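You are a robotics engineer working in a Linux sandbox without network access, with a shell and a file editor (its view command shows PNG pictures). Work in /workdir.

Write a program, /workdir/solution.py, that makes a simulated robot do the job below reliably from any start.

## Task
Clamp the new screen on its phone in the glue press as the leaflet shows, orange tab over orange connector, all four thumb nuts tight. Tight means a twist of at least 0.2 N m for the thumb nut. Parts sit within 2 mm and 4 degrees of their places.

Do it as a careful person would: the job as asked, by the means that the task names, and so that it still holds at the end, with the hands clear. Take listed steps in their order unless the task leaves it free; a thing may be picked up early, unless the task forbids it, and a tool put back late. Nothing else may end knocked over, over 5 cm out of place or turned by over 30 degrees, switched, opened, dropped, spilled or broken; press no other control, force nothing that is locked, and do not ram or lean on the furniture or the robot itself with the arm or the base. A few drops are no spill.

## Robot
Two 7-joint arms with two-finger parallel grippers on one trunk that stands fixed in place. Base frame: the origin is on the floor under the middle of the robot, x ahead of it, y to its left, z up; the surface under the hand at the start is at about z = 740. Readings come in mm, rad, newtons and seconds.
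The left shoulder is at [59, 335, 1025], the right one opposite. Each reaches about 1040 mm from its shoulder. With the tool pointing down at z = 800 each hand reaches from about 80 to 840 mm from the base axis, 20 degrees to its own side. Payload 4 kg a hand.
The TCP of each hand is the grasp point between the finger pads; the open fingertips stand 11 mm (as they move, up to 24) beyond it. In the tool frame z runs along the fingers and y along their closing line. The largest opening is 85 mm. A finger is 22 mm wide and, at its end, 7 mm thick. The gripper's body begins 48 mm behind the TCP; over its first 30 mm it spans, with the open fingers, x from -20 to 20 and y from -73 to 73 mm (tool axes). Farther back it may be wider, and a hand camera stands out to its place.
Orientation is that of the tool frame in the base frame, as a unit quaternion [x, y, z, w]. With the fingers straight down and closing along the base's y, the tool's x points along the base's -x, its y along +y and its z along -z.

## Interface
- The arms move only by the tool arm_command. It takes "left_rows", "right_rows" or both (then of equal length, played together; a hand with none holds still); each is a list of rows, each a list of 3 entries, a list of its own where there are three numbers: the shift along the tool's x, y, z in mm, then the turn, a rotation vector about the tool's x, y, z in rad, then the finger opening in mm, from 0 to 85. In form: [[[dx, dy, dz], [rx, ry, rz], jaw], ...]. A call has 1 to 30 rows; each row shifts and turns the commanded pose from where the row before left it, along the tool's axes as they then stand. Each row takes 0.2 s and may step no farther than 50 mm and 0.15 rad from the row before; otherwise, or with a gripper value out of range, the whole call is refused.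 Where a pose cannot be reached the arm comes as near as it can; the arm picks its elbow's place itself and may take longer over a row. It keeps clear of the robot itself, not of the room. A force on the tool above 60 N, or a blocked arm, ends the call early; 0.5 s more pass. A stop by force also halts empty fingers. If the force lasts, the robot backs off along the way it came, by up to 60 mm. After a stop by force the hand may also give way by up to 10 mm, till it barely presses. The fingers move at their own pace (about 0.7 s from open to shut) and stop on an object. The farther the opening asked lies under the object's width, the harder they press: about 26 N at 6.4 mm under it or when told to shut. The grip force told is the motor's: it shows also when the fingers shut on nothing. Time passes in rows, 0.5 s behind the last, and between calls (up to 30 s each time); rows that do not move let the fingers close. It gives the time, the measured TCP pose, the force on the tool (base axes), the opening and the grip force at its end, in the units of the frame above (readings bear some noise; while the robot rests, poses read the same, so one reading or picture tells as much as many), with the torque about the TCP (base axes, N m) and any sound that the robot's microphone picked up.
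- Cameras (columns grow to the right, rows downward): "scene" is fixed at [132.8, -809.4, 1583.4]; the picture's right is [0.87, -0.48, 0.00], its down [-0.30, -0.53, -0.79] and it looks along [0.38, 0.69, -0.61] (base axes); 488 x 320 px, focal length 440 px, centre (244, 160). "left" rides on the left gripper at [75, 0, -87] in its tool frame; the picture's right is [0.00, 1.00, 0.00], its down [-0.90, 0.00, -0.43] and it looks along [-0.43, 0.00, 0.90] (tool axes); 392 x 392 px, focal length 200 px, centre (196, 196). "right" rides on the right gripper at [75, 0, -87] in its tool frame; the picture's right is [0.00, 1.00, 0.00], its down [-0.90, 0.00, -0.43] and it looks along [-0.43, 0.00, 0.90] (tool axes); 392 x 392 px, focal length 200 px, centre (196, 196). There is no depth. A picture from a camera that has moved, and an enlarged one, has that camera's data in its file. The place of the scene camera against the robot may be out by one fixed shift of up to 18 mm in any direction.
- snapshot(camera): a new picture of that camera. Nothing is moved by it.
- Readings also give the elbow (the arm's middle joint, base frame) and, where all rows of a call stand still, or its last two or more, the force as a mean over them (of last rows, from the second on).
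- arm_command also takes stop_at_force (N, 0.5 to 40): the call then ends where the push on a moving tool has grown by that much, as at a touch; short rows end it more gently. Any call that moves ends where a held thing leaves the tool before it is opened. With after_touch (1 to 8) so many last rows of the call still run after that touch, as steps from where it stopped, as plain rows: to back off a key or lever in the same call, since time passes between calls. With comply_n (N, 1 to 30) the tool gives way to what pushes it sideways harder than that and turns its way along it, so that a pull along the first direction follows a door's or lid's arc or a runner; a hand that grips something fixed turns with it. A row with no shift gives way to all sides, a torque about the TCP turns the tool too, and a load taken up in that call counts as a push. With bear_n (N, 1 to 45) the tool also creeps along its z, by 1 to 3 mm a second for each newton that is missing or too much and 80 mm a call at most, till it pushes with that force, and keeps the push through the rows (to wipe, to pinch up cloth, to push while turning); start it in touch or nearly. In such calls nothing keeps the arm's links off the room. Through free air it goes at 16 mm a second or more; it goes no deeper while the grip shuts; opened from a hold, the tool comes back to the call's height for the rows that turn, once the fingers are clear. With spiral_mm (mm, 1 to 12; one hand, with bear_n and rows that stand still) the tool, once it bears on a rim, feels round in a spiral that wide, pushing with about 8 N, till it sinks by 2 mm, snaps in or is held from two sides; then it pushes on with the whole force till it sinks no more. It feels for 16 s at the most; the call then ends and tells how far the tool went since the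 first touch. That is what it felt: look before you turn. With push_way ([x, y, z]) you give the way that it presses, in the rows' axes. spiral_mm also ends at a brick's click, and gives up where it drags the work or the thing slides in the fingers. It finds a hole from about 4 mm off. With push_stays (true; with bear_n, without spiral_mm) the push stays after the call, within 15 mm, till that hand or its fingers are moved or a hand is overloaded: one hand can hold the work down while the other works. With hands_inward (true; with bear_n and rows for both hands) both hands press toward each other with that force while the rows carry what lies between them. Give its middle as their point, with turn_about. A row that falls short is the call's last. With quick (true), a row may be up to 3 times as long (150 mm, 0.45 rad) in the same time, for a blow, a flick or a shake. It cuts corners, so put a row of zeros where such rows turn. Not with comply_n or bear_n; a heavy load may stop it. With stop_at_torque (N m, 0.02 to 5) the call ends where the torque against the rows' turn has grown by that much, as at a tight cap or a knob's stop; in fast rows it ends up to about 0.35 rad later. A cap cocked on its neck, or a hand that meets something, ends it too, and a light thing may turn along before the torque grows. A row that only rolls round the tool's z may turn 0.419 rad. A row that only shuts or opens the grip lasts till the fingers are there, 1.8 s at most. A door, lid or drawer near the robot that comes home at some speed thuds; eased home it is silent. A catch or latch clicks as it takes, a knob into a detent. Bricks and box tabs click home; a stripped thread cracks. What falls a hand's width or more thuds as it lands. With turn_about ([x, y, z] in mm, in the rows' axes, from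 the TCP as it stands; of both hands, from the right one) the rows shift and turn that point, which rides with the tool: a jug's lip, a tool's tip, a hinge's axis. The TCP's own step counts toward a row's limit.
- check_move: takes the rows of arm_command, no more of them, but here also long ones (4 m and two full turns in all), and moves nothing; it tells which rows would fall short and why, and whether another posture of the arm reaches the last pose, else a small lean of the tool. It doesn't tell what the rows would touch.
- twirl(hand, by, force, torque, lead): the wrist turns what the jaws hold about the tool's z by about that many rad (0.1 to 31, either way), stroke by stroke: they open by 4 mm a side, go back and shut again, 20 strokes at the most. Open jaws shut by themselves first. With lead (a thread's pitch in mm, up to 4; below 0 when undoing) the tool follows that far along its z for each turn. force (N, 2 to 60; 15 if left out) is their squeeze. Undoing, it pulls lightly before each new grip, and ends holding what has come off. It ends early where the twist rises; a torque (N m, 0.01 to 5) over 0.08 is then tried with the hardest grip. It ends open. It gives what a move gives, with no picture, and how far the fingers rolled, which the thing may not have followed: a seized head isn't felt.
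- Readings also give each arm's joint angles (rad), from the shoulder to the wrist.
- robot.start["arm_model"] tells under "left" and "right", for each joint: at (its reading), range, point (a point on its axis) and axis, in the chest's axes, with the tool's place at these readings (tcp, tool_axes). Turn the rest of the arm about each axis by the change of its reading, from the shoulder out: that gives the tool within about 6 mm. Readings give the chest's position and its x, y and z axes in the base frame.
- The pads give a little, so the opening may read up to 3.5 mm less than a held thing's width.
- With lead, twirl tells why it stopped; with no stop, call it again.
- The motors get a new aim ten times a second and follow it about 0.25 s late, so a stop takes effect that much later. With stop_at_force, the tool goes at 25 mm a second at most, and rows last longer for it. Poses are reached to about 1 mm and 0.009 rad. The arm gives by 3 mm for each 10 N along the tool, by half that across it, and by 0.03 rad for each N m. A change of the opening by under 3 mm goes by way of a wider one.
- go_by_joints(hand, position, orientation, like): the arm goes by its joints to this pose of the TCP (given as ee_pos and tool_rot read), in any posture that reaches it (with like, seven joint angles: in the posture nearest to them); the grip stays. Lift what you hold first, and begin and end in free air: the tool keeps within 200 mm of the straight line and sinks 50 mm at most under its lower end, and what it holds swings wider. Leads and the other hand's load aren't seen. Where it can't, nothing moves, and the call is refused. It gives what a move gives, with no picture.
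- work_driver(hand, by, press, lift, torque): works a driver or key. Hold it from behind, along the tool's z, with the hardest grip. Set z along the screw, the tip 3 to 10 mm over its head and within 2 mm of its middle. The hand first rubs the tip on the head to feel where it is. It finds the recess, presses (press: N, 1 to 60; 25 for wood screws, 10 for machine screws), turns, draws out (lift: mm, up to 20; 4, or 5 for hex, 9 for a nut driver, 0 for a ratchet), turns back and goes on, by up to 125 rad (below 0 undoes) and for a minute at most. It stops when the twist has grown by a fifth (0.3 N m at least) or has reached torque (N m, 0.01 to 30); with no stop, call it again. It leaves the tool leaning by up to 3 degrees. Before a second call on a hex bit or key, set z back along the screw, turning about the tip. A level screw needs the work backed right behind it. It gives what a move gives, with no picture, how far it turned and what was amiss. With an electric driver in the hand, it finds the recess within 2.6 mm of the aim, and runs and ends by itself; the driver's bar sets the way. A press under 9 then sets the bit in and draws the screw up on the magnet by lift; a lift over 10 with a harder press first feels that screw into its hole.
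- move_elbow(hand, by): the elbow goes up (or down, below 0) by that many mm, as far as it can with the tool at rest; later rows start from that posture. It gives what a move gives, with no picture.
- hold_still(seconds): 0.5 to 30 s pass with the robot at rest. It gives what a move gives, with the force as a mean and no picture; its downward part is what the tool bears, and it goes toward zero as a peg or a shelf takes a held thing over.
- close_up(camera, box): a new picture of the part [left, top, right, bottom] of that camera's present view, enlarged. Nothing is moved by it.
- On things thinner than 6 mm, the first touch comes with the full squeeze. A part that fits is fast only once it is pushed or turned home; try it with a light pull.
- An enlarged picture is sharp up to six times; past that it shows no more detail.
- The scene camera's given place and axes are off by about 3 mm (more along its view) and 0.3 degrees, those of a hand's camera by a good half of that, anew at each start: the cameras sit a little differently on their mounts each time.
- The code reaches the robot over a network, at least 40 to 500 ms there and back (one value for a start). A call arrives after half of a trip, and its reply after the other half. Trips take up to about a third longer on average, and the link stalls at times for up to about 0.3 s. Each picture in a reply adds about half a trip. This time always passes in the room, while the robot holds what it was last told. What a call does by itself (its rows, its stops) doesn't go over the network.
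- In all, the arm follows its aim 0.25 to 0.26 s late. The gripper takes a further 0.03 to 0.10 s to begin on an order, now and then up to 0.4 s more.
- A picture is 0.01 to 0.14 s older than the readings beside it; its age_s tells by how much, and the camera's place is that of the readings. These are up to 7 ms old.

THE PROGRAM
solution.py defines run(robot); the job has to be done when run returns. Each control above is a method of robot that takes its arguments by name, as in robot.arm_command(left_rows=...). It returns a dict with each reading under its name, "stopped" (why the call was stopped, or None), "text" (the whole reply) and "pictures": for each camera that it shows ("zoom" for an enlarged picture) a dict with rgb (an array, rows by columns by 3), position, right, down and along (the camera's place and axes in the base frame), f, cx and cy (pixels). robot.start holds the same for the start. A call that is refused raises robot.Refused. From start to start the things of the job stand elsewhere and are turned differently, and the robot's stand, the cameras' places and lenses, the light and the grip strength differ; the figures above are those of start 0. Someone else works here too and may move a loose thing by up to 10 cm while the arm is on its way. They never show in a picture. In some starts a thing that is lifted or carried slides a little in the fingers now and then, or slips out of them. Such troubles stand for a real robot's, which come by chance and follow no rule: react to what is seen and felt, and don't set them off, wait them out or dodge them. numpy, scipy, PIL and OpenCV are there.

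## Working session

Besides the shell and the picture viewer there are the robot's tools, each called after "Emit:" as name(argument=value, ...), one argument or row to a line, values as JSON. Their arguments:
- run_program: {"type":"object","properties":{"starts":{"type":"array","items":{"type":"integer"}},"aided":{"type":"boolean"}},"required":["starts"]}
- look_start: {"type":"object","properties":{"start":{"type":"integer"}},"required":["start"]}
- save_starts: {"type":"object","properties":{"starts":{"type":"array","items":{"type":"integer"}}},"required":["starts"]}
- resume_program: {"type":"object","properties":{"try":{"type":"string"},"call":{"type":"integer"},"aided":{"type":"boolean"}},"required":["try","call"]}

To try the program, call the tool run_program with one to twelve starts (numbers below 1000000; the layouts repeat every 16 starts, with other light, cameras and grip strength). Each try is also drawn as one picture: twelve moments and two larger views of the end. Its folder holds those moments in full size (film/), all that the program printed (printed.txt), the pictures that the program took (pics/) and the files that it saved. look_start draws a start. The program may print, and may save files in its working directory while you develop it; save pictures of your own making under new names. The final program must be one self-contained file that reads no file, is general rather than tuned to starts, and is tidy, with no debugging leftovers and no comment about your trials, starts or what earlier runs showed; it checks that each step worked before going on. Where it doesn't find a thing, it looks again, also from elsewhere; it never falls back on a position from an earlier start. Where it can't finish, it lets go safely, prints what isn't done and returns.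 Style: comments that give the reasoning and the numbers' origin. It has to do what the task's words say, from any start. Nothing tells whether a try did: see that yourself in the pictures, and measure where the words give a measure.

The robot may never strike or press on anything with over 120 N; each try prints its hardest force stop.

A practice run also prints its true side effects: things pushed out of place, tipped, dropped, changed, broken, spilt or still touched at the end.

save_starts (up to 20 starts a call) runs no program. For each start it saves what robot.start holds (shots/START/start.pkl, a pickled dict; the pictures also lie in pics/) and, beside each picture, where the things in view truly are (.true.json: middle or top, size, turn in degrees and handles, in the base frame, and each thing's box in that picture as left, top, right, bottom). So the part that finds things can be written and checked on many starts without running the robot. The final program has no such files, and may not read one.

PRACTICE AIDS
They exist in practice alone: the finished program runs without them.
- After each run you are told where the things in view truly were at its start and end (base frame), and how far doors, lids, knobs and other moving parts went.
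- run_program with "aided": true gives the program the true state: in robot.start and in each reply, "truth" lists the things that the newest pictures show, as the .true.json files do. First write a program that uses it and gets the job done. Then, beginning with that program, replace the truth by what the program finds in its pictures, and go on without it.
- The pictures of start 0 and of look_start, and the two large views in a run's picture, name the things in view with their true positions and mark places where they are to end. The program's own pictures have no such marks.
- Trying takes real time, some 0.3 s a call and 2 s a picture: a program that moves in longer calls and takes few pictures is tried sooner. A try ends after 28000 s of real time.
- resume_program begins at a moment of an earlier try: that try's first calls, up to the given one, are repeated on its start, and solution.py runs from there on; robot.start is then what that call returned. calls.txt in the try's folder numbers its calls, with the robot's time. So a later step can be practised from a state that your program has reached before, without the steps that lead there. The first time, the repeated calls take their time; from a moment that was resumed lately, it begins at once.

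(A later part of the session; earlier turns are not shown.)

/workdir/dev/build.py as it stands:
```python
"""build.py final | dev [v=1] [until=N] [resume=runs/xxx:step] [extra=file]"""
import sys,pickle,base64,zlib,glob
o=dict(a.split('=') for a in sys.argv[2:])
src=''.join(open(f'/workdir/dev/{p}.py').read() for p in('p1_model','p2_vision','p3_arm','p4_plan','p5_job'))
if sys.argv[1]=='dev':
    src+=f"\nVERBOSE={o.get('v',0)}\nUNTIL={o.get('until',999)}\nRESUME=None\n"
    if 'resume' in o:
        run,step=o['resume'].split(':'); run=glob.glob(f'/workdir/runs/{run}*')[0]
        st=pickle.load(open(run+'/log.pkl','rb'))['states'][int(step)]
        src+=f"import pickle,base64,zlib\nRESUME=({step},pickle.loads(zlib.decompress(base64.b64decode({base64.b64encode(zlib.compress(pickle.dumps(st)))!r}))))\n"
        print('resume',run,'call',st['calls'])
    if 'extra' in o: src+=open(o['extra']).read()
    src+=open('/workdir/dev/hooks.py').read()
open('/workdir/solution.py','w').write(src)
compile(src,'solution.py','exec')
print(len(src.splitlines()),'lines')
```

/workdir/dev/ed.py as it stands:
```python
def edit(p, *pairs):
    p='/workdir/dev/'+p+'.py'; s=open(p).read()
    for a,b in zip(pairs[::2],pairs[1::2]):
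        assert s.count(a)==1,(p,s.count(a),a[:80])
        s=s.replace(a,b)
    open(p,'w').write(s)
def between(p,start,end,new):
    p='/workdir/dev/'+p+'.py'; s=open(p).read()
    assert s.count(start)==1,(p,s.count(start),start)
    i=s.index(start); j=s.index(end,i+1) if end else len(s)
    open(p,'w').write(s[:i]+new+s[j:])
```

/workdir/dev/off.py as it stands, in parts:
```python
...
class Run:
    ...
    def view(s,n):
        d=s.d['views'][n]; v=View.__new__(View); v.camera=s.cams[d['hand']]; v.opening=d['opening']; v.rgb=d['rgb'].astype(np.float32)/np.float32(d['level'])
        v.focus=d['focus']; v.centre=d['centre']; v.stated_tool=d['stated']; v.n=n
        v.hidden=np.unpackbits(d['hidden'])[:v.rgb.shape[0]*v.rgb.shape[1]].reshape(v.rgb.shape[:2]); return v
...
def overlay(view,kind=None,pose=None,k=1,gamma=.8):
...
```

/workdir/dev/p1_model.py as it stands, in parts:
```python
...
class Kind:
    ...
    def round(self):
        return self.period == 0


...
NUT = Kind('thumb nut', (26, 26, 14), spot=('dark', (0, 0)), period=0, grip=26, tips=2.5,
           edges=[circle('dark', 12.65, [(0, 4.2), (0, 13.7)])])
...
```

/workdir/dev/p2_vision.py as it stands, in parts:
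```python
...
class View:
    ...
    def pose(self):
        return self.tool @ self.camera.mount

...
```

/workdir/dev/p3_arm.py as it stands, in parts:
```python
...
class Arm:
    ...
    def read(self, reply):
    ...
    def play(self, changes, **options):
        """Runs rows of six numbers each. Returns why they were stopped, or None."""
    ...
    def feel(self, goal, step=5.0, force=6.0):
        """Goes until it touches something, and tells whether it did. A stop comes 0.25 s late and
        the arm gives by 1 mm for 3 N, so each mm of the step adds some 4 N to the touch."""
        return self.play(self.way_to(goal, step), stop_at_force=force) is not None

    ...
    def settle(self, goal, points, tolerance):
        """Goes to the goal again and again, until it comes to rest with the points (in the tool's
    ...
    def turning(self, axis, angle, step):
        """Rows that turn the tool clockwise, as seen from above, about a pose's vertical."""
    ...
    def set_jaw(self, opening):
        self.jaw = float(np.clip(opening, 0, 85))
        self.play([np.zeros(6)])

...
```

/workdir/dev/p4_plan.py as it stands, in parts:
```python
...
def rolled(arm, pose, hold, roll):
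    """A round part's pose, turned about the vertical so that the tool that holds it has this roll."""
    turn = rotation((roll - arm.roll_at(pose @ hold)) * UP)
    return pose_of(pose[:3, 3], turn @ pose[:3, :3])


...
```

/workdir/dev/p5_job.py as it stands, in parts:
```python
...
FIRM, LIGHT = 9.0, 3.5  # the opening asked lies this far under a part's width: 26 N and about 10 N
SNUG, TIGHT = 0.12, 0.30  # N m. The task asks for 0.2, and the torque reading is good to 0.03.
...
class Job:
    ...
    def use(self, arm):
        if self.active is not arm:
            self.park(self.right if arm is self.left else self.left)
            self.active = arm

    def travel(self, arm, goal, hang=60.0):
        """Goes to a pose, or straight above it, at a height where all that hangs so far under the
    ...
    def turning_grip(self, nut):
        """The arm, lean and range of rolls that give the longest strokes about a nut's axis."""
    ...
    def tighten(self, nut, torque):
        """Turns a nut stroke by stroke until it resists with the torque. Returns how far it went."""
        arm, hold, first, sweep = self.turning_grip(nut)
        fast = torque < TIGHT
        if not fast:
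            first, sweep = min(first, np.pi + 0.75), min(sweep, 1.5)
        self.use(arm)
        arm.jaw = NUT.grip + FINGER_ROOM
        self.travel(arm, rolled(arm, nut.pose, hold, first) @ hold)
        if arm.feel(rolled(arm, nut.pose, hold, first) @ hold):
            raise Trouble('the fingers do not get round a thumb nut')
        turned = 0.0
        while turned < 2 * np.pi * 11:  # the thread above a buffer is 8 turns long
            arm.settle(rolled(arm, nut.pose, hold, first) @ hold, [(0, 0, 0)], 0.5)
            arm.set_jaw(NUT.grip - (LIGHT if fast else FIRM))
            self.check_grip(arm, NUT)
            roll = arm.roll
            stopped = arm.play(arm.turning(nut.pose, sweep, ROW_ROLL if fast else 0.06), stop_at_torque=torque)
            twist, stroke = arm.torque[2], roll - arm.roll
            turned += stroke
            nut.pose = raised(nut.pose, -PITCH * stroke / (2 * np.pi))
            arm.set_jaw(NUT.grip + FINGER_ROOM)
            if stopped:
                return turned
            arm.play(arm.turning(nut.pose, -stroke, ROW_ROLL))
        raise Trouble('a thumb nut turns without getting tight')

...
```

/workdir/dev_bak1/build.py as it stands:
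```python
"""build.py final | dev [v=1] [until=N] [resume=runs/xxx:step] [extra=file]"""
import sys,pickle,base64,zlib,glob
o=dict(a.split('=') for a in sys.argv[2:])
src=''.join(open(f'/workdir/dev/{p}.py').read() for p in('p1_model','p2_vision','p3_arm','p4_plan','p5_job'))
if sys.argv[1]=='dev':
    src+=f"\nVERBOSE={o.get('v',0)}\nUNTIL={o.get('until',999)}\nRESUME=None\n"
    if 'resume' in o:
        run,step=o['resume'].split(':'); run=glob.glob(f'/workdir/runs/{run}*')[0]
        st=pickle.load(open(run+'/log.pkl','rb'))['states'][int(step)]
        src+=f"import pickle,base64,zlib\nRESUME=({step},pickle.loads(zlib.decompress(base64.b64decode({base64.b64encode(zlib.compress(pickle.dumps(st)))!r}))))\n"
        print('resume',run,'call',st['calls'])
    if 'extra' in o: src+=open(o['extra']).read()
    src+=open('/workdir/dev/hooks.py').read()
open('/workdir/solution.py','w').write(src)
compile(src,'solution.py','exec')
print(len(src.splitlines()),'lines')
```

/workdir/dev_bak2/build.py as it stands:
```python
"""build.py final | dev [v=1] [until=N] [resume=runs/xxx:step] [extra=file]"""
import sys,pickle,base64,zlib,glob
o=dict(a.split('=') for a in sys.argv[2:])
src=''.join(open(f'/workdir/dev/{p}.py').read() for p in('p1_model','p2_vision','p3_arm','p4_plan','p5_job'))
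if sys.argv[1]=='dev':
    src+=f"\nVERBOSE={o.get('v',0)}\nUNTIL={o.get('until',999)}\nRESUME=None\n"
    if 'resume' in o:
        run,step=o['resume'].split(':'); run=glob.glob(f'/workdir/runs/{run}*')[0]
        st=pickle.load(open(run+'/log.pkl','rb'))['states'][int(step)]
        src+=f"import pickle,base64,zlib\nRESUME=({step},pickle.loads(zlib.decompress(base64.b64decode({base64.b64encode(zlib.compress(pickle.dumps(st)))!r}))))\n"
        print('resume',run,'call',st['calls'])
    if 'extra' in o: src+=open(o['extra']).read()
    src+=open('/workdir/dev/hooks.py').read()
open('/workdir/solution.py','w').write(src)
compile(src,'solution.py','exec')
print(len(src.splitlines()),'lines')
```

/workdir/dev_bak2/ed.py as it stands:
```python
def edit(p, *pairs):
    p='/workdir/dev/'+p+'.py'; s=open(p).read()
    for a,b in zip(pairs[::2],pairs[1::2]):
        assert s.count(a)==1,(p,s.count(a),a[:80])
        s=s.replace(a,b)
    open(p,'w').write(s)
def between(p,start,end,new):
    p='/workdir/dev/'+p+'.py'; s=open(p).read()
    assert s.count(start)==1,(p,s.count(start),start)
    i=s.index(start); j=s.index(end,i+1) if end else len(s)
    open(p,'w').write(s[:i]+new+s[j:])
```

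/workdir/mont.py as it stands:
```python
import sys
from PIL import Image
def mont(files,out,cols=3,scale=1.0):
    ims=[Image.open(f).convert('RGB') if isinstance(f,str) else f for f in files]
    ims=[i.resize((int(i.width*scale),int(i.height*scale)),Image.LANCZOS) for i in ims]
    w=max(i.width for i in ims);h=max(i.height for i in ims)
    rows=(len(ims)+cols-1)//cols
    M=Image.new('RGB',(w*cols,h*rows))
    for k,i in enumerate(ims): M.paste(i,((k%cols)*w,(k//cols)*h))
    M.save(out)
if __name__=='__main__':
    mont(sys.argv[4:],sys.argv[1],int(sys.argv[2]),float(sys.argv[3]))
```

View /workdir/runs/013_start0/film.png

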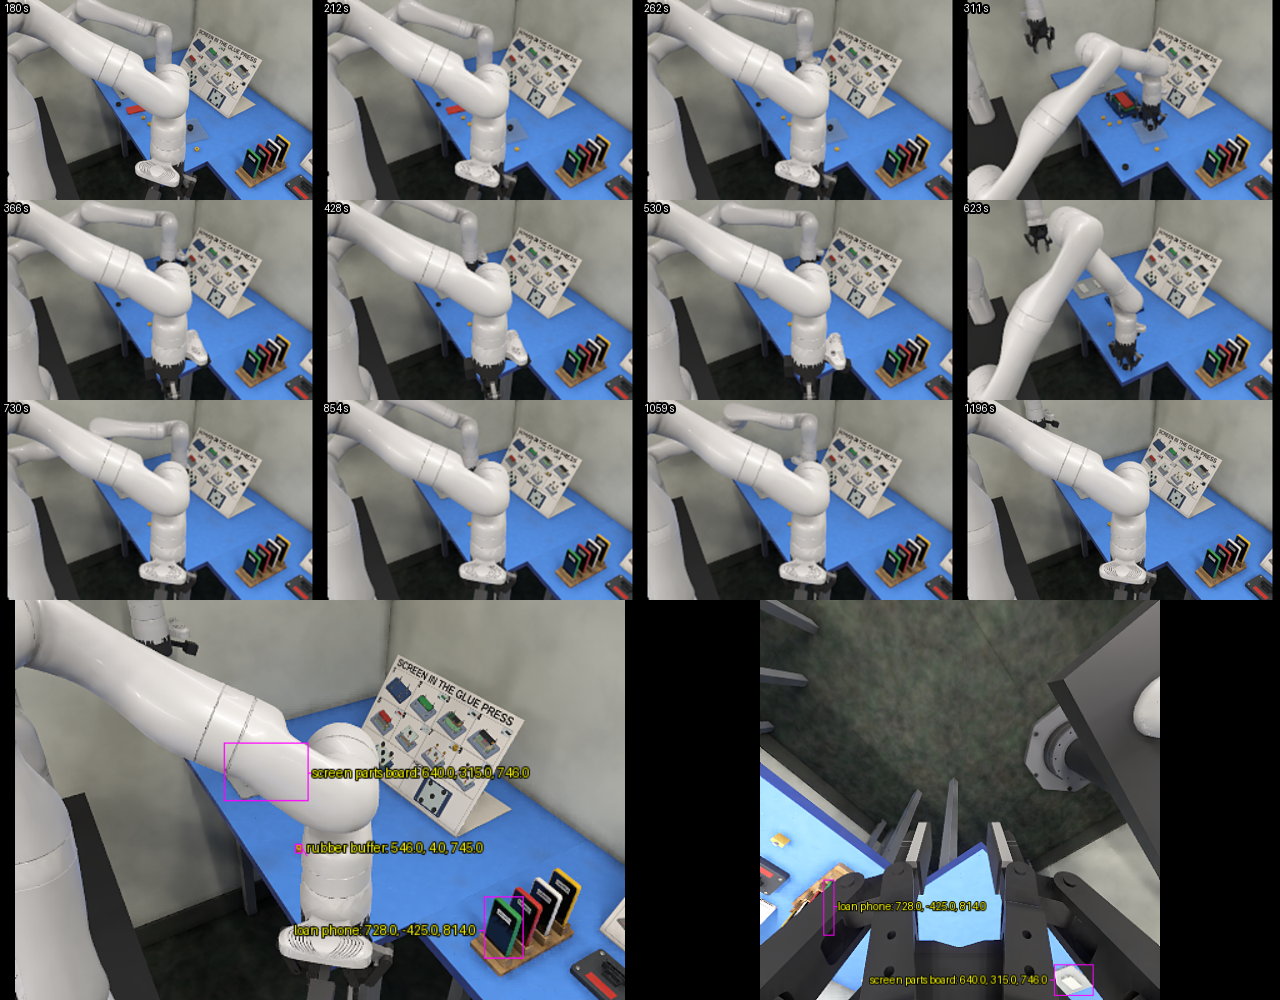

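```bash
cd /workdir; grep -E "^==|plan rubber|fit rubber" runs/012_start0/printed.txt | sed -n '/== 7/,/== 11/p' | cut -c1-130; ls runs/012_start0 runs/013_start0 runs/013_start0/film; ls runs/013_start0/pics | head
```

```text
== 7 buffer onto a stud call 222 t 333 real 218 cpu 12
   plan rubber buffer [591.49  -6.9 ] left cost -0.11 lean 0 hold [ 0.    0.   25.99] rolls 4.75 3.14
   plan rubber buffer [546.54   4.66] left cost -0.13 lean 0 hold [ 0.    0.   25.99] rolls 4.78 3.14
   plan rubber buffer [540.94  57.34] left cost -0.24 lean 0 hold [ 0.    0.   25.99] rolls 4.70 3.14
   plan rubber buffer [ 645.2 -222.9] right cost 2.30 lean 20 hold [ 1.01 -3.78 28.3 ] rolls 3.22 3.14
   fit rubber buffer v[226] [540.83  56.95 739.71] yaw -90.16 tilt [0. 0.] share 1.00 moved [ 0.39 -0.11 -0.  ]
   plan rubber buffer [540.83  56.95] left cost -0.25 lean 0 hold [ 0.    0.   25.99] rolls 4.44 3.14
   fit rubber buffer v[226, 229] [540.87  56.8  739.71] yaw -90.16 tilt [0. 0.] share 1.00 moved [0.15 0.04 0.  ]
   fit rubber buffer v[229] [540.92  56.51 739.68] yaw -90.16 tilt [ 0.01 -0.  ] share 0.98 moved [ 0.29  0.05 -0.04]
   fit rubber buffer v[236] [721.25 144.16 822.4 ] yaw -150.60 tilt [ 0.41 -0.07] share 1.00 moved [0.65 0.26 0.62]
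   fit rubber buffer v[238] [722.01 144.3  803.9 ] yaw -150.54 tilt [ 0.51 -0.1 ] share 1.00 moved [-0.04  0.06  0.1 ]
   fit rubber buffer v[248] [721.46 143.89 784.23] yaw -150.69 tilt [-0.01 -0.03] share 1.00 moved [0.28 0.2  0.52]
== 8 buffer onto a stud call 248 t 371 real 252 cpu 14
   plan rubber buffer [591.49  -6.9 ] left cost -0.05 lean 0 hold [ 0.    0.   25.99] rolls 3.18 3.14
   plan rubber buffer [546.54   4.66] left cost -0.11 lean 0 hold [ 0.    0.   25.99] rolls 3.20 3.14
   plan rubber buffer [ 645.2 -222.9] right cost 0.90 lean 10 hold [ 0.47 -1.77 27.54] rolls 3.22 3.14
   fit rubber buffer v[251] [546.64   3.88 739.71] yaw -90.16 tilt [ 0. -0.] share 1.00 moved [ 0.78  0.1  -0.  ]
   plan rubber buffer [546.64   3.88] left cost -0.11 lean 0 hold [ 0.    0.   25.99] rolls 3.21 3.14
   fit rubber buffer v[251, 253] [546.62   3.76 739.71] yaw -90.16 tilt [0. 0.] share 1.00 moved [ 0.12 -0.02 -0.  ]
   fit rubber buffer v[253] [546.5    3.56 739.53] yaw -90.16 tilt [ 0.   -0.01] share 1.00 moved [ 0.21 -0.11 -0.18]
   fit rubber buffer v[259] [720.34  56.49 821.96] yaw -82.87 tilt [ 0.27 -0.41] share 1.00 moved [ 0.03 -0.37  0.03]
   fit rubber buffer v[261] [721.83  56.45 804.45] yaw -82.88 tilt [ 0.05 -0.16] share 0.97 moved [0.01 0.01 0.04]
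   fit rubber buffer v[269] [722.11  55.91 784.14] yaw -82.49 tilt [-0.01 -0.03] share 1.00 moved [0.39 0.71 0.43]
== 9 buffer onto a stud call 269 t 399 real 282 cpu 16
   plan rubber buffer [591.49  -6.9 ] left cost -0.23 lean 0 hold [ 0.    0.   25.99] rolls 3.18 3.14
   plan rubber buffer [ 645.2 -222.9] right cost 0.47 lean 5 hold [ 0.23 -0.85 26.86] rolls 3.22 3.14
   fit rubber buffer v[272] [591.64  -7.87 739.71] yaw -90.16 tilt [ 0. -0.] share 1.00 moved [ 0.96  0.15 -0.  ]
   plan rubber buffer [591.64  -7.87] left cost -0.27 lean 0 hold [ 0.    0.   25.99] rolls 3.18 3.14
   fit rubber buffer v[272, 274] [591.47  -7.85 739.71] yaw -90.16 tilt [ 0. -0.] share 1.00 moved [-0.02 -0.16  0.  ]
   fit rubber buffer v[274] [591.31  -7.84 739.75] yaw -90.16 tilt [-0. -0.] share 1.00 moved [-0.01 -0.16  0.03]
   fit rubber buffer v[282] [626.62 144.87 822.55] yaw -78.13 tilt [-0.   -0.33] share 0.97 moved [-0.09 -0.24  0.11]
   fit rubber buffer v[284] [628.76 143.85 803.54] yaw -78.12 tilt [ 0.11 -0.29] share 0.97 moved [0.01 0.03 0.04]
   fit rubber buffer v[291] [629.23 144.58 803.21] yaw -78.08 tilt [-0.22 -0.08] share 0.97 moved [0.   0.01 0.02]
   fit rubber buffer v[296] [628.42 144.52 802.8 ] yaw -78.12 tilt [-0.11 -0.13] share 0.97 moved [-0.01 -0.01 -0.  ]
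   fit rubber buffer v[300] [629.1  144.19 803.19] yaw -78.09 tilt [-0.03 -0.16] share 1.00 moved [-0.01 -0.02 -0.01]
   fit rubber buffer v[309] [628.42 144.58 783.99] yaw -78.07 tilt [0.01 0.03] share 1.00 moved [-0.15 -0.16  0.28]
== 10 buffer onto a stud call 309 t 448 real 328 cpu 17
   plan rubber buffer [ 645.2 -222.9] right cost -0.32 lean 0 hold [ 0.    0.   25.99] rolls 3.22 3.14
   fit rubber buffer v[313] [ 646.29 -223.03  739.71] yaw -90.16 tilt [ 0. -0.] share 1.00 moved [ 0.12  1.09 -0.  ]
   plan rubber buffer [ 646.29 -223.03] right cost -0.33 lean 0 hold [ 0.    0.   25.99] rolls 3.22 3.14
   fit rubber buffer v[313, 315] [ 646.24 -223.11  739.71] yaw -90.16 tilt [ 0. -0.] share 0.90 moved [ 0.08 -0.05  0.  ]
   fit rubber buffer v[313, 315] [ 646.6  -223.07  741.04] yaw -90.14 tilt [2.08 0.94] share 0.97 moved [0.04 0.31 1.33]
   fit rubber buffer v[315] [ 646.02 -223.56  739.81] yaw -90.16 tilt [ 0.   -0.01] share 0.98 moved [ 0.45 -0.22  0.1 ]
   fit rubber buffer v[322] [627.22  56.06 823.34] yaw -70.67 tilt [ 0.31 -0.03] share 0.82 moved [ 0.08 -0.68  0.13]
   fit rubber buffer v[324] [628.32  56.29 803.76] yaw -70.71 tilt [0.49 0.06] share 0.97 moved [-0.01 -0.03 -0.03]
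   fit rubber buffer v[331] [628.6   57.03 803.43] yaw -70.70 tilt [-0.09 -0.13] share 0.97 moved [-0.   -0.    0.02]
   fit rubber buffer v[336] [627.97  56.32 803.61] yaw -70.71 tilt [ 0.04 -0.1 ] share 0.97 moved [ 0.   -0.03 -0.02]
   fit rubber buffer v[344] [628.4   56.01 783.98] yaw -70.79 tilt [ 0.05 -0.03] share 1.00 moved [ 0.45 -0.11  0.27]
== 11 nut onto a stud call 344 t 494 real 376 cpu 19
runs/012_start0:
calls.txt
film
film.png
log.pkl
pics
printed.txt
solution.py

runs/013_start0:
calls.txt
film
film.png
log.pkl
pics
printed.txt
solution.py

runs/013_start0/film:
00_180s.png
01_212s.png
02_262s.png
03_311s.png
04_366s.png
05_428s.png
06_530s.png
07_623s.png
08_730s.png
09_854s.png
10_1059s.png
11_1196s.png
390_zoom.json
390_zoom.png
394_zoom.json
394_zoom.png
396_zoom.json
396_zoom.png
401_zoom.json
401_zoom.png
403_zoom.json
403_zoom.png
```

```bash
cd /workdir; ls runs/013_start0/pics | grep png | tr '\n' ' '; python3 - <<'E'
exec(open('/workdir/dev/off.py').read().split("if __name__")[0])
R=Run('013'); print(sorted(R.d['views']))
ns=sorted(R.d['views'])
ims=[overlay(R.view(n),k=.75) for n in ns[2::4]]+[Image.open(f'runs/013_start0/film/{n}.png').convert('RGB') for n in('07_623s','04_366s')]
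mont(ims[:4],'/workdir/pics/m1.png',4,1); mont(ims[4:],'/workdir/pics/m2.png',2,1)
E
```

```text
390_zoom.png 394_zoom.png 396_zoom.png 401_zoom.png 403_zoom.png 412_zoom.png 414_zoom.png 420_zoom.png 422_zoom.png 431_zoom.png 433_zoom.png 439_zoom.png 441_zoom.png 452_zoom.png 455_zoom.png 463_zoom.png 465_zoom.png [348, 350, 355, 357, 365, 367, 372, 374, 383, 385, 390, 392, 403, 406, 413, 415]
```

View /workdir/pics/m1.png

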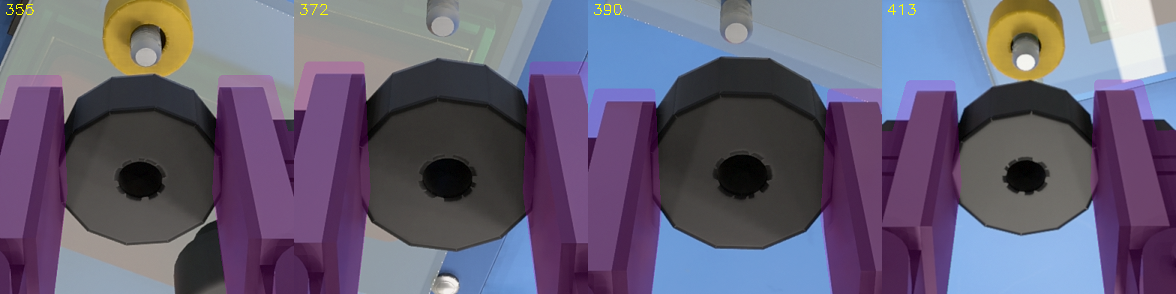

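View /workdir/pics/m2.png

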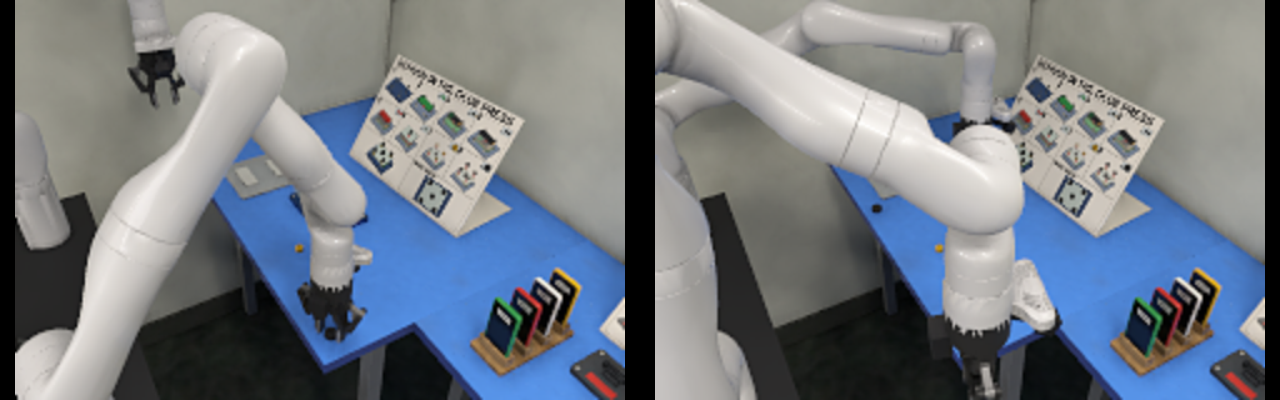

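```bash
cd /workdir; python3 - <<'E'
import sys; sys.path.insert(0,'dev')
from ed import *
edit('p5_job',"arm.set_jaw(NUT.grip - (LIGHT if fast else FIRM))","arm.set_jaw(NUT.grip - (6 if fast else FIRM))")
E
cat > dev/x3.py <<'E'
_tighten=Job.tighten
XN=[0]
def tighten(self,nut,torque):
    if torque<TIGHT: return _tighten(self,nut,torque)
    XN[0]+=1
    if XN[0]>3: return _tighten(self,nut,torque)
    arm,hold,first,sweep=self.turning_grip(nut)
    first=min(first,np.pi+1)
    self.use(arm); arm.jaw=36
    self.travel(arm, rolled(arm, nut.pose, hold, first) @ hold)
    arm.feel(rolled(arm, nut.pose, hold, first) @ hold)
    arm.settle(rolled(arm, nut.pose, hold, first) @ hold, [(0, 0, 0)], 0.5)
    def yaw():
        t=self.robot.snapshot(camera=arm.name).get('truth') or []
        t=[a for a in t if 'nut' in a['name'] and np.hypot(*(np.array(a['centre'][:2])-nut.pose[:2,3]))<8]
        return t and (t[0]['yaw'],t[0]['centre'][2])
    print('XP before',yaw())
    if XN[0]==3:
        r=self.robot.twirl(hand=arm.name,by=2.0,force=30,torque=0.3,lead=1.0); arm.read(r); arm.aim=arm.pose
        print('XP twirl',r['text'][:900]); print('XP after',yaw()); arm.set_jaw(36); return 0
    arm.set_jaw(17 if XN[0]==1 else 0)
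    r0=arm.roll
    for i in range(26):
        arm.play(arm.turning(nut.pose,0.06,1))
        print('XP',XN[0],i,round(r0-arm.roll,3),'w',arm.width,'T',arm.torque,yaw() if i%2 else '')
    arm.set_jaw(36); print('XP after',yaw())
    return 0
Job.tighten=tighten
E
python3 dev/build.py dev v=1 extra=dev/x3.py
```

```text
1732 lines
```

Emit:
run_program(
  starts=[1,3,5,13],
  aided=true,
)

```text
start 1: the program ran to its end; ended at 1395 s after 814 calls; force stops 0; side effects: none; picture: runs/014_start1/film.png
truly, at the start (base frame, mm): phone mould middle [702.0, 378.0, 751.0], turned 98.0 degrees; open phone middle [582.0, 383.0, 757.0], turned -81.0 degrees; replacement screen middle [493.0, 369.0, 754.0], turned -81.0 degrees; pressure pad middle [481.0, 99.0, 744.0], turned -24.0 degrees; press plate middle [679.0, -14.0, 756.0], turned 94.0 degrees; rubber buffer middle [453.0, 212.0, 745.0], turned 87.0 degrees; rubber buffer middle [557.0, -171.0, 745.0], turned 116.0 degrees; rubber buffer middle [715.0, -140.0, 745.0], turned 29.0 degrees; rubber buffer middle [605.0, -129.0, 745.0], turned 14.0 degrees; thumb nut middle [478.0, -189.0, 747.0], turned 26.0 degrees; thumb nut middle [714.0, 178.0, 747.0], turned -127.0 degrees; thumb nut middle [557.0, -103.0, 747.0], turned -16.0 degrees; thumb nut middle [490.0, -91.0, 747.0], turned -177.0 degrees; screen parts board middle [582.0, 383.0, 746.0], turned -81.0 degrees; loan phone middle [678.0, -375.0, 814.0], turned -90.0 degrees
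truly, at the end (base frame, mm): phone mould middle [625.0, 150.0, 757.0], turned 90.0 degrees; open phone middle [625.0, 149.0, 762.0], turned -90.0 degrees; replacement screen middle [625.0, 149.0, 766.0], turned -90.0 degrees; pressure pad middle [625.0, 149.0, 772.0], turned -90.0 degrees; press plate middle [626.0, 150.0, 793.0], turned 90.0 degrees; rubber buffer middle [672.0, 193.0, 790.0], turned 102.0 degrees; rubber buffer middle [579.0, 194.0, 790.0], turned 54.0 degrees; rubber buffer middle [578.0, 105.0, 790.0], turned 63.0 degrees; thumb nut middle [578.0, 106.0, 802.0], turned 86.0 degrees; thumb nut middle [672.0, 194.0, 802.0], turned 88.0 degrees; thumb nut middle [578.0, 194.0, 802.0], turned -151.0 degrees; thumb nut middle [672.0, 106.0, 802.0], turned 21.0 degrees; screen parts board middle [582.0, 383.0, 746.0], turned -81.0 degrees; loan phone middle [678.0, -375.0, 814.0], turned -90.0 degrees; charging adapter middle [690.0, -530.0, 752.0], turned -90.0 degrees; loan phone middle [726.0, -375.0, 814.0], turned -90.0 degrees
9.4] w36.4 g0.2 F[0.9 0.  0.1] T[ 0.01  0.   -0.02] el[ 346.  212. 1312.] q7 -0.74  
    #801 t1375.5 arm_co l n1 {} p[579.4 106.3 819.9] w24.1 g19.9 F[-0.6  0.3  1.2] T[ 0.1  -0.03 -0.03] el[ 344.  210. 1308.] q7 -0.747  
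    #802 t1376.5 arm_co l n26 {'stop_at_torque': 0.3} p[579.3 106.3 819.7] w24.1 g20.5 F[ 0.   0.  -0.2] T[-0.02  0.02 -0.19] el[ 343.  210. 1308.] q7 -0.73 stopped in row 2 (left hand): the torque grew by the amount asked; the commanded pose is now the measured one 
    #803 t1377.8 arm_co l n1 {} p[579.3 106.2 819.8] w36.4 g0.1 F[0.1 0.4 0. ] T[0.   0.   0.05] el[ 343.  210. 1308.] q7 -0.738  
turned 0.02031892301948357
== 26 tighten call 803 t 1378 real 1593 cpu 72
    #804 t1379.0 arm_co l n2 {} p[579.5 107.5 870.2] w36.4 g0.1 F[-0.3  0.2  0.2] T[ 0.01 -0.01  0.05] el[ 328.  220. 1330.] q7 -0.737  
    #805 t1380.4 arm_co l n3 {} p[672.1 193.7 866.7] w36.4 g0.1 F[-0.5 -0.1 -0.5] T[ 0.07 -0.02 -0.01] el[ 383.  253. 1282.] q7 -0.721  
    #806 t1383.1 arm_co l n10 {'stop_at_force': 6.0} p[672.3 194.5 818.6] w36.4 g0.2 F[0.3 0.  0.7] T[-0.04  0.01 -0.04] el[ 400.  253. 1266.] q7 -0.719  
    #807 t1384.1 arm_co l n1 {'stop_at_force': 3} p[672.7 195.6 818.8] w36.4 g0.1 F[-0.3  1.   0. ] T[-0.01  0.01  0.02] el[ 399.  251. 1266.] q7 -0.717  
    #808 t1385.1 arm_co l n1 {'stop_at_force': 3} p[671.3 194.4 818.9] w36.4 g0.1 F[ 0.1 -0.4 -0.5] T[0.   0.02 0.01] el[ 393.  253. 1266.] q7 -0.719  
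    #809 t1386.7 arm_co l n1 {} p[672.  193.8 819.1] w25.2 g20.0 F[ 0.6 -0.1 -0.1] T[ 0.01 -0.1  -0.06] el[ 395.  251. 1266.] q7 -0.726  
    #810 t1388.4 arm_co l n26 {'stop_at_torque': 0.3} p[671.7 193.8 819.1] w24.0 g18.1 F[-0.7  0.2  0.1] T[ 0.01  0.09 -0.14] el[ 394.  258. 1268.] q7 -0.56 stopped in row 5 (left hand): the torque grew by the amount asked; the commanded pose is now the measured one 
    #811 t1389.7 arm_co l n1 {} p[671.7 193.8 819.2] w36.3 g0.2 F[0.7 0.4 0.5] T[ 0.04  0.01 -0.01] el[ 394.  258. 1268.] q7 -0.564  
turned 0.184341716613162
    #812 t1390.8 arm_co l n1 {} p[671.6 193.8 819.1] w44.4 g0.0 F[-0.6  0.6  0.5] T[ 0.   -0.01 -0.01] el[ 394.  258. 1268.] q7 -0.564  
    #813 t1392.0 arm_co l n2 {} p[671.2 194.3 869.9] w44.4 g0.1 F[ 0.8  0.5 -0.5] T[0.01 0.   0.01] el[ 382.  260. 1288.] q7 -0.564  
    #814 t1395.1 arm_co l n8 {} p[390.4 364.7 999.9] w44.4 g0.0 F[-0.7  0.4 -0.1] T[0.02 0.03 0.  ] el[ 108.  332. 1443.] q7 -0.581  
The screen is clamped on its phone, with all four thumb nuts tight.
END call 814 t 1395 real 1612

start 3: the program ran to its end; ended at 1380 s after 781 calls; force stops 0; side effects: none; picture: runs/014_start3/film.png
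truly, at the start (base frame, mm): phone mould middle [698.0, 438.0, 750.0], turned -176.0 degrees; open phone middle [557.0, 364.0, 757.0], turned -95.0 degrees; replacement screen middle [467.0, 372.0, 754.0], turned -95.0 degrees; pressure pad middle [493.0, 178.0, 744.0], turned -132.0 degrees; press plate middle [723.0, -200.0, 756.0], turned -69.0 degrees; rubber buffer middle [531.0, -52.0, 745.0], turned -17.0 degrees; rubber buffer middle [698.0, 190.0, 745.0], turned -103.0 degrees; rubber buffer middle [437.0, -216.0, 745.0], turned 77.0 degrees; rubber buffer middle [614.0, -39.0, 745.0], turned -69.0 degrees; thumb nut middle [733.0, 77.0, 747.0], turned -4.0 degrees; thumb nut middle [701.0, -22.0, 747.0], turned -49.0 degrees; thumb nut middle [584.0, -121.0, 747.0], turned -145.0 degrees; thumb nut middle [538.0, -176.0, 747.0], turned -47.0 degrees; screen parts board middle [557.0, 364.0, 746.0], turned -95.0 degrees; loan phone middle [678.0, -425.0, 814.0], turned -90.0 degrees; loan phone middle [726.0, -425.0, 814.0], turned -90.0 degrees
truly, at the end (base frame, mm): phone mould middle [625.0, 100.0, 757.0], turned 90.0 degrees; open phone middle [625.0, 100.0, 762.0], turned -90.0 degrees; replacement screen middle [625.0, 100.0, 766.0], turned -90.0 degrees; pressure pad middle [625.0, 100.0, 772.0], turned -90.0 degrees; press plate middle [625.0, 100.0, 793.0], turned -90.0 degrees; rubber buffer middle [579.0, 56.0, 790.0], turned 46.0 degrees; rubber buffer middle [578.0, 144.0, 790.0], turned 84.0 degrees; rubber buffer middle [672.0, 144.0, 790.0], turned -40.0 degrees; thumb nut middle [578.0, 56.0, 802.0], turned -106.0 degrees; thumb nut middle [578.0, 144.0, 802.0], turned 155.0 degrees; thumb nut middle [672.0, 144.0, 802.0],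 turned -21.0 degrees; thumb nut middle [672.0, 56.0, 802.0], turned 4.0 degrees; screen parts board middle [557.0, 364.0, 746.0], turned -95.0 degrees; loan phone middle [678.0, -425.0, 814.0], turned -90.0 degrees; loan phone middle [726.0, -425.0, 814.0], turned -90.0 degrees; charging adapter middle [690.0, -580.0, 752.0], turned -90.0 degrees
1.5] T[ 0.05  0.04 -0.06] el[ 349.  190. 1296.] q7 -0.764  
    #768 t1356.4 arm_co l n26 {'stop_at_torque': 0.3} p[578.5  56.1 819.6] w24.3 g23.2 F[ 0.2  0.7 -0.7] T[-0.08 -0.11 -0.23] el[ 349.  194. 1296.] q7 -0.632 stopped in row 5 (left hand): the torque grew by the amount asked; the commanded pose is now the measured one 
    #769 t1358.1 arm_co l n1 {} p[578.5  56.1 819.7] w35.8 g0.0 F[-0.4  0.   0.4] T[-0.02 -0.03  0.  ] el[ 349.  194. 1296.] q7 -0.635  
turned 0.15867778367770935
== 26 tighten call 769 t 1358 real 1543 cpu 80
    #770 t1359.4 arm_co l n2 {} p[578.4  55.9 869.2] w35.8 g0.0 F[ 0.1 -0.1  0.6] T[ 0.01  0.   -0.04] el[ 333.  202. 1316.] q7 -0.63  
    #771 t1361.5 arm_co l n3 {} p[671.1 146.1 870. ] w35.8 g0.0 F[-0.1  0.5  0.5] T[0.02 0.   0.03] el[ 384.  238. 1277.] q7 -0.74  
    #772 t1365.2 arm_co l n11 {'stop_at_force': 6.0} p[670.5 145.  819.3] w35.8 g0.1 F[-0.4  0.4  0.6] T[0.   0.02 0.01] el[ 396.  230. 1258.] q7 -0.74  
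    #773 t1366.2 arm_co l n1 {'stop_at_force': 3} p[670.6 144.9 819.5] w35.8 g0.0 F[ 0.  -0.3 -0.3] T[-0.02  0.    0.  ] el[ 396.  230. 1258.] q7 -0.742  
    #774 t1367.2 arm_co l n1 {'stop_at_force': 3} p[671.5 145.4 819.3] w35.8 g0.1 F[-0.1 -0.6  0.7] T[-0.01  0.01  0.01] el[ 398.  231. 1257.] q7 -0.74  
    #775 t1368.1 arm_co l n1 {'stop_at_force': 3} p[671.8 143.9 819.3] w35.8 g0.1 F[ 0.7  0.1 -0.6] T[ 0.01 -0.03 -0.01] el[ 398.  228. 1256.] q7 -0.742  
    #776 t1369.8 arm_co l n1 {} p[670.6 143.4 819. ] w25.9 g39.3 F[-0.4 -2.3  0.1] T[ 0.   -0.06  0.01] el[ 395.  234. 1257.] q7 -0.737  
    #777 t1372.8 arm_co l n26 {'stop_at_torque': 0.3} p[671.6 143.8 819.1] w23.8 g23.0 F[-0.2  0.4  0.6] T[-0.03 -0.03 -0.16] el[ 402.  244. 1256.] q7 -0.347 stopped in row 9 (left hand): the torque grew by the amount asked; the commanded pose is now the measured one 
    #778 t1374.4 arm_co l n1 {} p[671.6 143.8 819.2] w36.2 g0.0 F[ 0.5  0.3 -0.9] T[-0.01  0.    0.03] el[ 400.  242. 1254.] q7 -0.356  
turned 0.4469474186256104
    #779 t1375.7 arm_co l n1 {} p[671.6 143.9 819.1] w44.1 g0.0 F[ 0.1  0.  -0.5] T[0.01 0.02 0.  ] el[ 400.  242. 1254.] q7 -0.356  
    #780 t1377.0 arm_co l n2 {} p[671.5 144.7 869.3] w44.1 g0.0 F[0.  0.1 0.3] T[-0.01  0.02  0.03] el[ 389.  249. 1277.] q7 -0.353  
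    #781 t1380.4 arm_co l n9 {} p[389.4 365.  998.1] w44.1 g0.0 F[-0.2 -0.1 -1. ] T[ 0.02 -0.01  0.02] el[ 110.  342. 1441.] q7 -0.332  
The screen is clamped on its phone, with all four thumb nuts tight.
END call 781 t 1380 real 1568

start 5: the program ran to its end; ended at 432 s after 244 calls; force stops 0; side effects: none; picture: runs/014_start5/film.png
truly, at the start (base frame, mm): phone mould middle [770.0, 280.0, 751.0], turned -114.0 degrees; open phone middle [668.0, 286.0, 757.0], turned -79.0 degrees; replacement screen middle [580.0, 268.0, 754.0], turned -79.0 degrees; pressure pad middle [600.0, -16.0, 744.0], turned 69.0 degrees; press plate middle [668.0, -163.0, 756.0], turned -94.0 degrees; rubber buffer middle [811.0, 60.0, 745.0], turned -70.0 degrees; rubber buffer middle [574.0, -212.0, 745.0], turned -81.0 degrees; rubber buffer middle [608.0, 125.0, 745.0], turned -24.0 degrees; rubber buffer middle [527.0, -193.0, 745.0], turned -35.0 degrees; thumb nut middle [775.0, -211.0, 747.0], turned -156.0 degrees; thumb nut middle [554.0, -110.0, 747.0], turned -58.0 degrees; thumb nut middle [560.0, -256.0, 747.0], turned 23.0 degrees; thumb nut middle [672.0, -299.0, 747.0], turned 100.0 degrees; screen parts board middle [668.0, 286.0, 746.0], turned -79.0 degrees; loan phone middle [778.0, -475.0, 814.0], turned -90.0 degrees
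truly, at the end (base frame, mm): phone mould middle [725.0, 50.0, 757.0], turned -90.0 degrees; open phone middle [725.0, 50.0, 762.0], turned -90.0 degrees; replacement screen middle [725.0, 50.0, 766.0], turned -90.0 degrees; pressure pad middle [600.0, -16.0, 744.0], turned 69.0 degrees; press plate middle [668.0, -163.0, 756.0], turned -94.0 degrees; rubber buffer middle [811.0, 60.0, 745.0], turned -70.0 degrees; rubber buffer middle [574.0, -212.0, 745.0], turned -81.0 degrees; rubber buffer middle [608.0, 125.0, 745.0], turned -24.0 degrees; rubber buffer middle [527.0, -193.0, 745.0], turned -35.0 degrees; thumb nut middle [775.0, -211.0, 747.0], turned -156.0 degrees; thumb nut middle [554.0, -110.0, 747.0], turned -58.0 degrees; thumb nut middle [560.0, -256.0, 747.0], turned 23.0 degrees; thumb nut middle [672.0, -299.0, 747.0], turned 100.0 degrees; screen parts board middle [668.0, 286.0, 746.0], turned -79.0 degrees
st 0.12 lean 0 hold [-0.    0.   20.74] rolls 1.96 1.97
    #232 t408.4 arm_co r n8 {} p[ 347.8 -479.6 1000. ] w60.4 g0.0 F[ 0.6 -1.1  0.8] T[0.01 0.   0.01] el[  85. -377. 1443.] q7 1.246  
    #233 t414.6 arm_co l n27 {} p[723.8  51.7 858.8] w58.3 g0.1 F[-0.1 -0.4 -0.2] T[ 0.05 -0.04  0.  ] el[ 439.  195. 1148.] q7 1.159  
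   fit screen v[234] [725.52  49.35 765.91] yaw -90.94 tilt [0. 0.] share 0.72 moved [0.45 1.44 0.  ]
   plan screen [725.52  49.35] left cost -0.20 lean 0 hold [-0.    0.   20.74] rolls 1.95 1.97
    #235 t419.4 arm_co l n14 {'stop_at_force': 6.0} p[725.5  49.7 793.4] w58.3 g0.0 F[ 0.4 -0.3 -0.4] T[ 0.   -0.02  0.03] el[ 448.  189. 1124.] q7 1.147  
   fit screen v[234, 236] [724.69  48.85 765.91] yaw -89.94 tilt [0. 0.] share 0.66 moved [ 0.51 -0.81 -0.  ]
   fit screen v[236] [724.76  48.98 765.98] yaw -89.93 tilt [0.   0.17] share 0.80 moved [-0.12  0.06  0.06]
    #237 t421.4 arm_co l n3 {'stop_at_force': 4} p[723.6  49.2 785.7] w58.3 g0.2 F[-0.4  0.8 -0.7] T[-0.03 -0.03  0.  ] el[ 445.  191. 1127.] q7 1.124  
    #238 t422.2 arm_co l n1 {'stop_at_force': 3} p[724.6  48.6 786.7] w58.3 g0.0 F[0.8 0.3 0.1] T[-0.02 -0.02  0.01] el[ 444.  192. 1124.] q7 1.127  
    #239 t423.2 arm_co l n1 {} p[724.8  49.6 787. ] w50.4 g0.1 F[-0.8 -0.2  0.6] T[ 0.    0.   -0.01] el[ 442.  190. 1125.] q7 1.127  
    #240 t424.7 arm_co l n1 {} p[725.3  49.5 788.9] w44.9 g0.4 F[1.2 0.2 2.6] T[0.05 0.04 0.01] el[ 442.  192. 1125.] q7 1.127  
    #241 t425.7 arm_co l n1 {} p[724.4  49.5 789.9] w40.1 g1.1 F[-1.   0.1  4.5] T[0.05 0.04 0.  ] el[ 446.  192. 1125.] q7 1.126  
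  TROUBLE the screen is not in the fingers call 241
screen onto the phone: the screen is not in the fingers
    #242 t427.1 arm_co l n1 {} p[724.2  49.6 789.9] w48.0 g0.0 F[-0.3  0.3 -0.4] T[-0.04 -0.03 -0.03] el[ 446.  192. 1125.] q7 1.126  
    #243 t428.1 arm_co l n2 {} p[725.8  49.4 859. ] w48.0 g0.1 F[ 0.5  0.5 -0.6] T[-0.02 -0.02  0.  ] el[ 436.  185. 1138.] q7 1.15  
    #244 t431.6 arm_co l n11 {} p[ 390.2  369.1 1000.5] w48.0 g0.0 F[ 0.1 -0.9  0.2] T[ 0.03  0.03 -0.01] el[ 103.  353. 1442.] q7 1.129  
Not done: screen onto the phone; pad onto the screen; make room round the press; plate onto the studs; buffer onto a stud; buffer onto a stud; buffer onto a stud; buffer onto a stud; nut onto a stud; nut onto a stud; nut onto a stud; nut onto a stud; tighten; tighten; tighten; tighten; tighten; tighten; tighten; tighten; tighten; tighten; tighten; tighten
END call 244 t 432 real 496

start 13: the program ran to its end; ended at 221 s after 83 calls; force stops 0; side effects: none; picture: runs/014_start13/film.png
truly, at the start (base frame, mm): phone mould middle [619.0, 405.0, 750.0], turned -46.0 degrees; open phone middle [504.0, 316.0, 757.0], turned -93.0 degrees; replacement screen middle [414.0, 320.0, 754.0], turned -93.0 degrees; pressure pad middle [387.0, -54.0, 744.0], turned -137.0 degrees; press plate middle [590.0, -137.0, 756.0], turned 76.0 degrees; rubber buffer middle [344.0, 58.0, 745.0], turned -68.0 degrees; rubber buffer middle [534.0, -268.0, 745.0], turned 19.0 degrees; rubber buffer middle [481.0, -91.0, 745.0], turned -34.0 degrees; rubber buffer middle [443.0, -304.0, 745.0], turned -164.0 degrees; thumb nut middle [353.0, -224.0, 747.0], turned 105.0 degrees; thumb nut middle [390.0, -273.0, 747.0], turned 81.0 degrees; thumb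 nut middle [476.0, -241.0, 747.0], turned 37.0 degrees; thumb nut middle [417.0, -196.0, 747.0], turned -116.0 degrees; screen parts board middle [504.0, 316.0, 746.0], turned -93.0 degrees; loan phone middle [578.0, -475.0, 814.0], turned -90.0 degrees; loan phone middle [626.0, -475.0, 814.0], turned -90.0 degrees
truly, at the end (base frame, mm): phone mould middle [619.0, 405.0, 750.0], turned -46.0 degrees; open phone middle [504.0, 316.0, 757.0], turned -93.0 degrees; replacement screen middle [414.0, 320.0, 754.0], turned -93.0 degrees; pressure pad middle [387.0, -54.0, 744.0], turned -137.0 degrees; press plate middle [590.0, -137.0, 756.0], turned 76.0 degrees; rubber buffer middle [344.0, 58.0, 745.0], turned -68.0 degrees; rubber buffer middle [534.0, -268.0, 745.0], turned 19.0 degrees; rubber buffer middle [481.0, -91.0, 745.0], turned -34.0 degrees; rubber buffer middle [443.0, -304.0, 745.0], turned -164.0 degrees; thumb nut middle [353.0, -224.0, 747.0], turned 105.0 degrees; thumb nut middle [390.0, -273.0, 747.0], turned 81.0 degrees; thumb nut middle [476.0, -241.0, 747.0], turned 37.0 degrees; thumb nut middle [417.0, -196.0, 747.0], turned -116.0 degrees; screen parts board middle [504.0, 316.0, 746.0], turned -93.0 degrees; loan phone middle [578.0, -475.0, 814.0], turned -90.0 degrees; loan phone middle [626.0, -475.0, 814.0], turned -90.0 degrees
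  #78 t211.6 arm_co r n8 {} p[ 349.5 -481.6  998.4] w60.3 g0.0 F[-0.2 -0.2  0.2] T[-0.01  0.04 -0.01] el[  92. -358. 1445.] q7 1.548  {'hardest press of base, trunk or arm so far': '37 N', 'stops so far': 3}
    #79 t215.8 arm_co l n22 {} p[545.6 391.2 906.4] w70.7 g0.1 F[ 0.4  0.  -0.4] T[0.01 0.03 0.  ] el[ 256.  363. 1396.] q7 0.532 stopped in row 17 (left hand): the arm was blocked (forearm on something outside); the commanded pose is now t {'the left forearm leant on something, up to 40 N': '', 'hardest press of base, trunk or arm so far': '37 N', 'stops so far': 4}
  TROUBLE the left arm was stopped in row 17 (left hand): the arm was blocked (forearm on something outside); the commanded pose is now the measured one call 79
mould into the press: the left arm was stopped in row 17 (left hand): the arm was blocked (forearm on something outside); the commanded pose is now the measured one
    #80 t217.1 arm_co l n1 {} p[545.5 391.1 906. ] w79.5 g0.0 F[ 0.5 -0.9 -0.8] T[ 0.    0.03 -0.02] el[ 256.  359. 1391.] q7 0.541  {'the left forearm leant on something, up to 8 N': '', 'hardest press of base, trunk or arm so far': '37 N', 'stops so far': 4}
    #81 t218.2 arm_co l n11 {} p[542.7 391.4 908.9] w60.4 g0.0 F[ 0.4 -0.8 -0.6] T[-0.02  0.02  0.01] el[ 254.  358. 1397.] q7 0.463 stopped in row 2 (left hand): the arm was blocked; the commanded pose is now the measured one {'the left forearm leant on something, up to 16 N': '', 'hardest press of base, trunk or arm so far': '37 N', 'stops so far': 5}
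mould into the press: the left arm was stopped in row 2 (left hand): the arm was blocked; the commanded pose is now the measured one
    #82 t219.5 arm_co l n1 {} p[542.6 391.2 909. ] w68.4 g0.0 F[ 0.   0.4 -0.5] T[-0.04 -0.02  0.  ] el[ 254.  358. 1397.] q7 0.463  {'hardest press of base, trunk or arm so far': '37 N', 'stops so far': 5}
    #83 t221.1 arm_co l n4 {} p[ 388.6  370.8 1000.8] w68.4 g0.0 F[-0.8 -0.2 -0.1] T[ 0.02  0.   -0.01] el[ 104.  329. 1445.] q7 0.061  {'hardest press of base, trunk or arm so far': '37 N', 'stops so far': 5}
Not done: mould into the press; phone into the mould; screen onto the phone; pad onto the screen; make room round the press; plate onto the studs; buffer onto a stud; buffer onto a stud; buffer onto a stud; buffer onto a stud; nut onto a stud; nut onto a stud; nut onto a stud; nut onto a stud; tighten; tighten; tighten; tighten; tighten; tighten; tighten; tighten; tighten; tighten; tighten; tighten
END call 83 t 221 real 263
```

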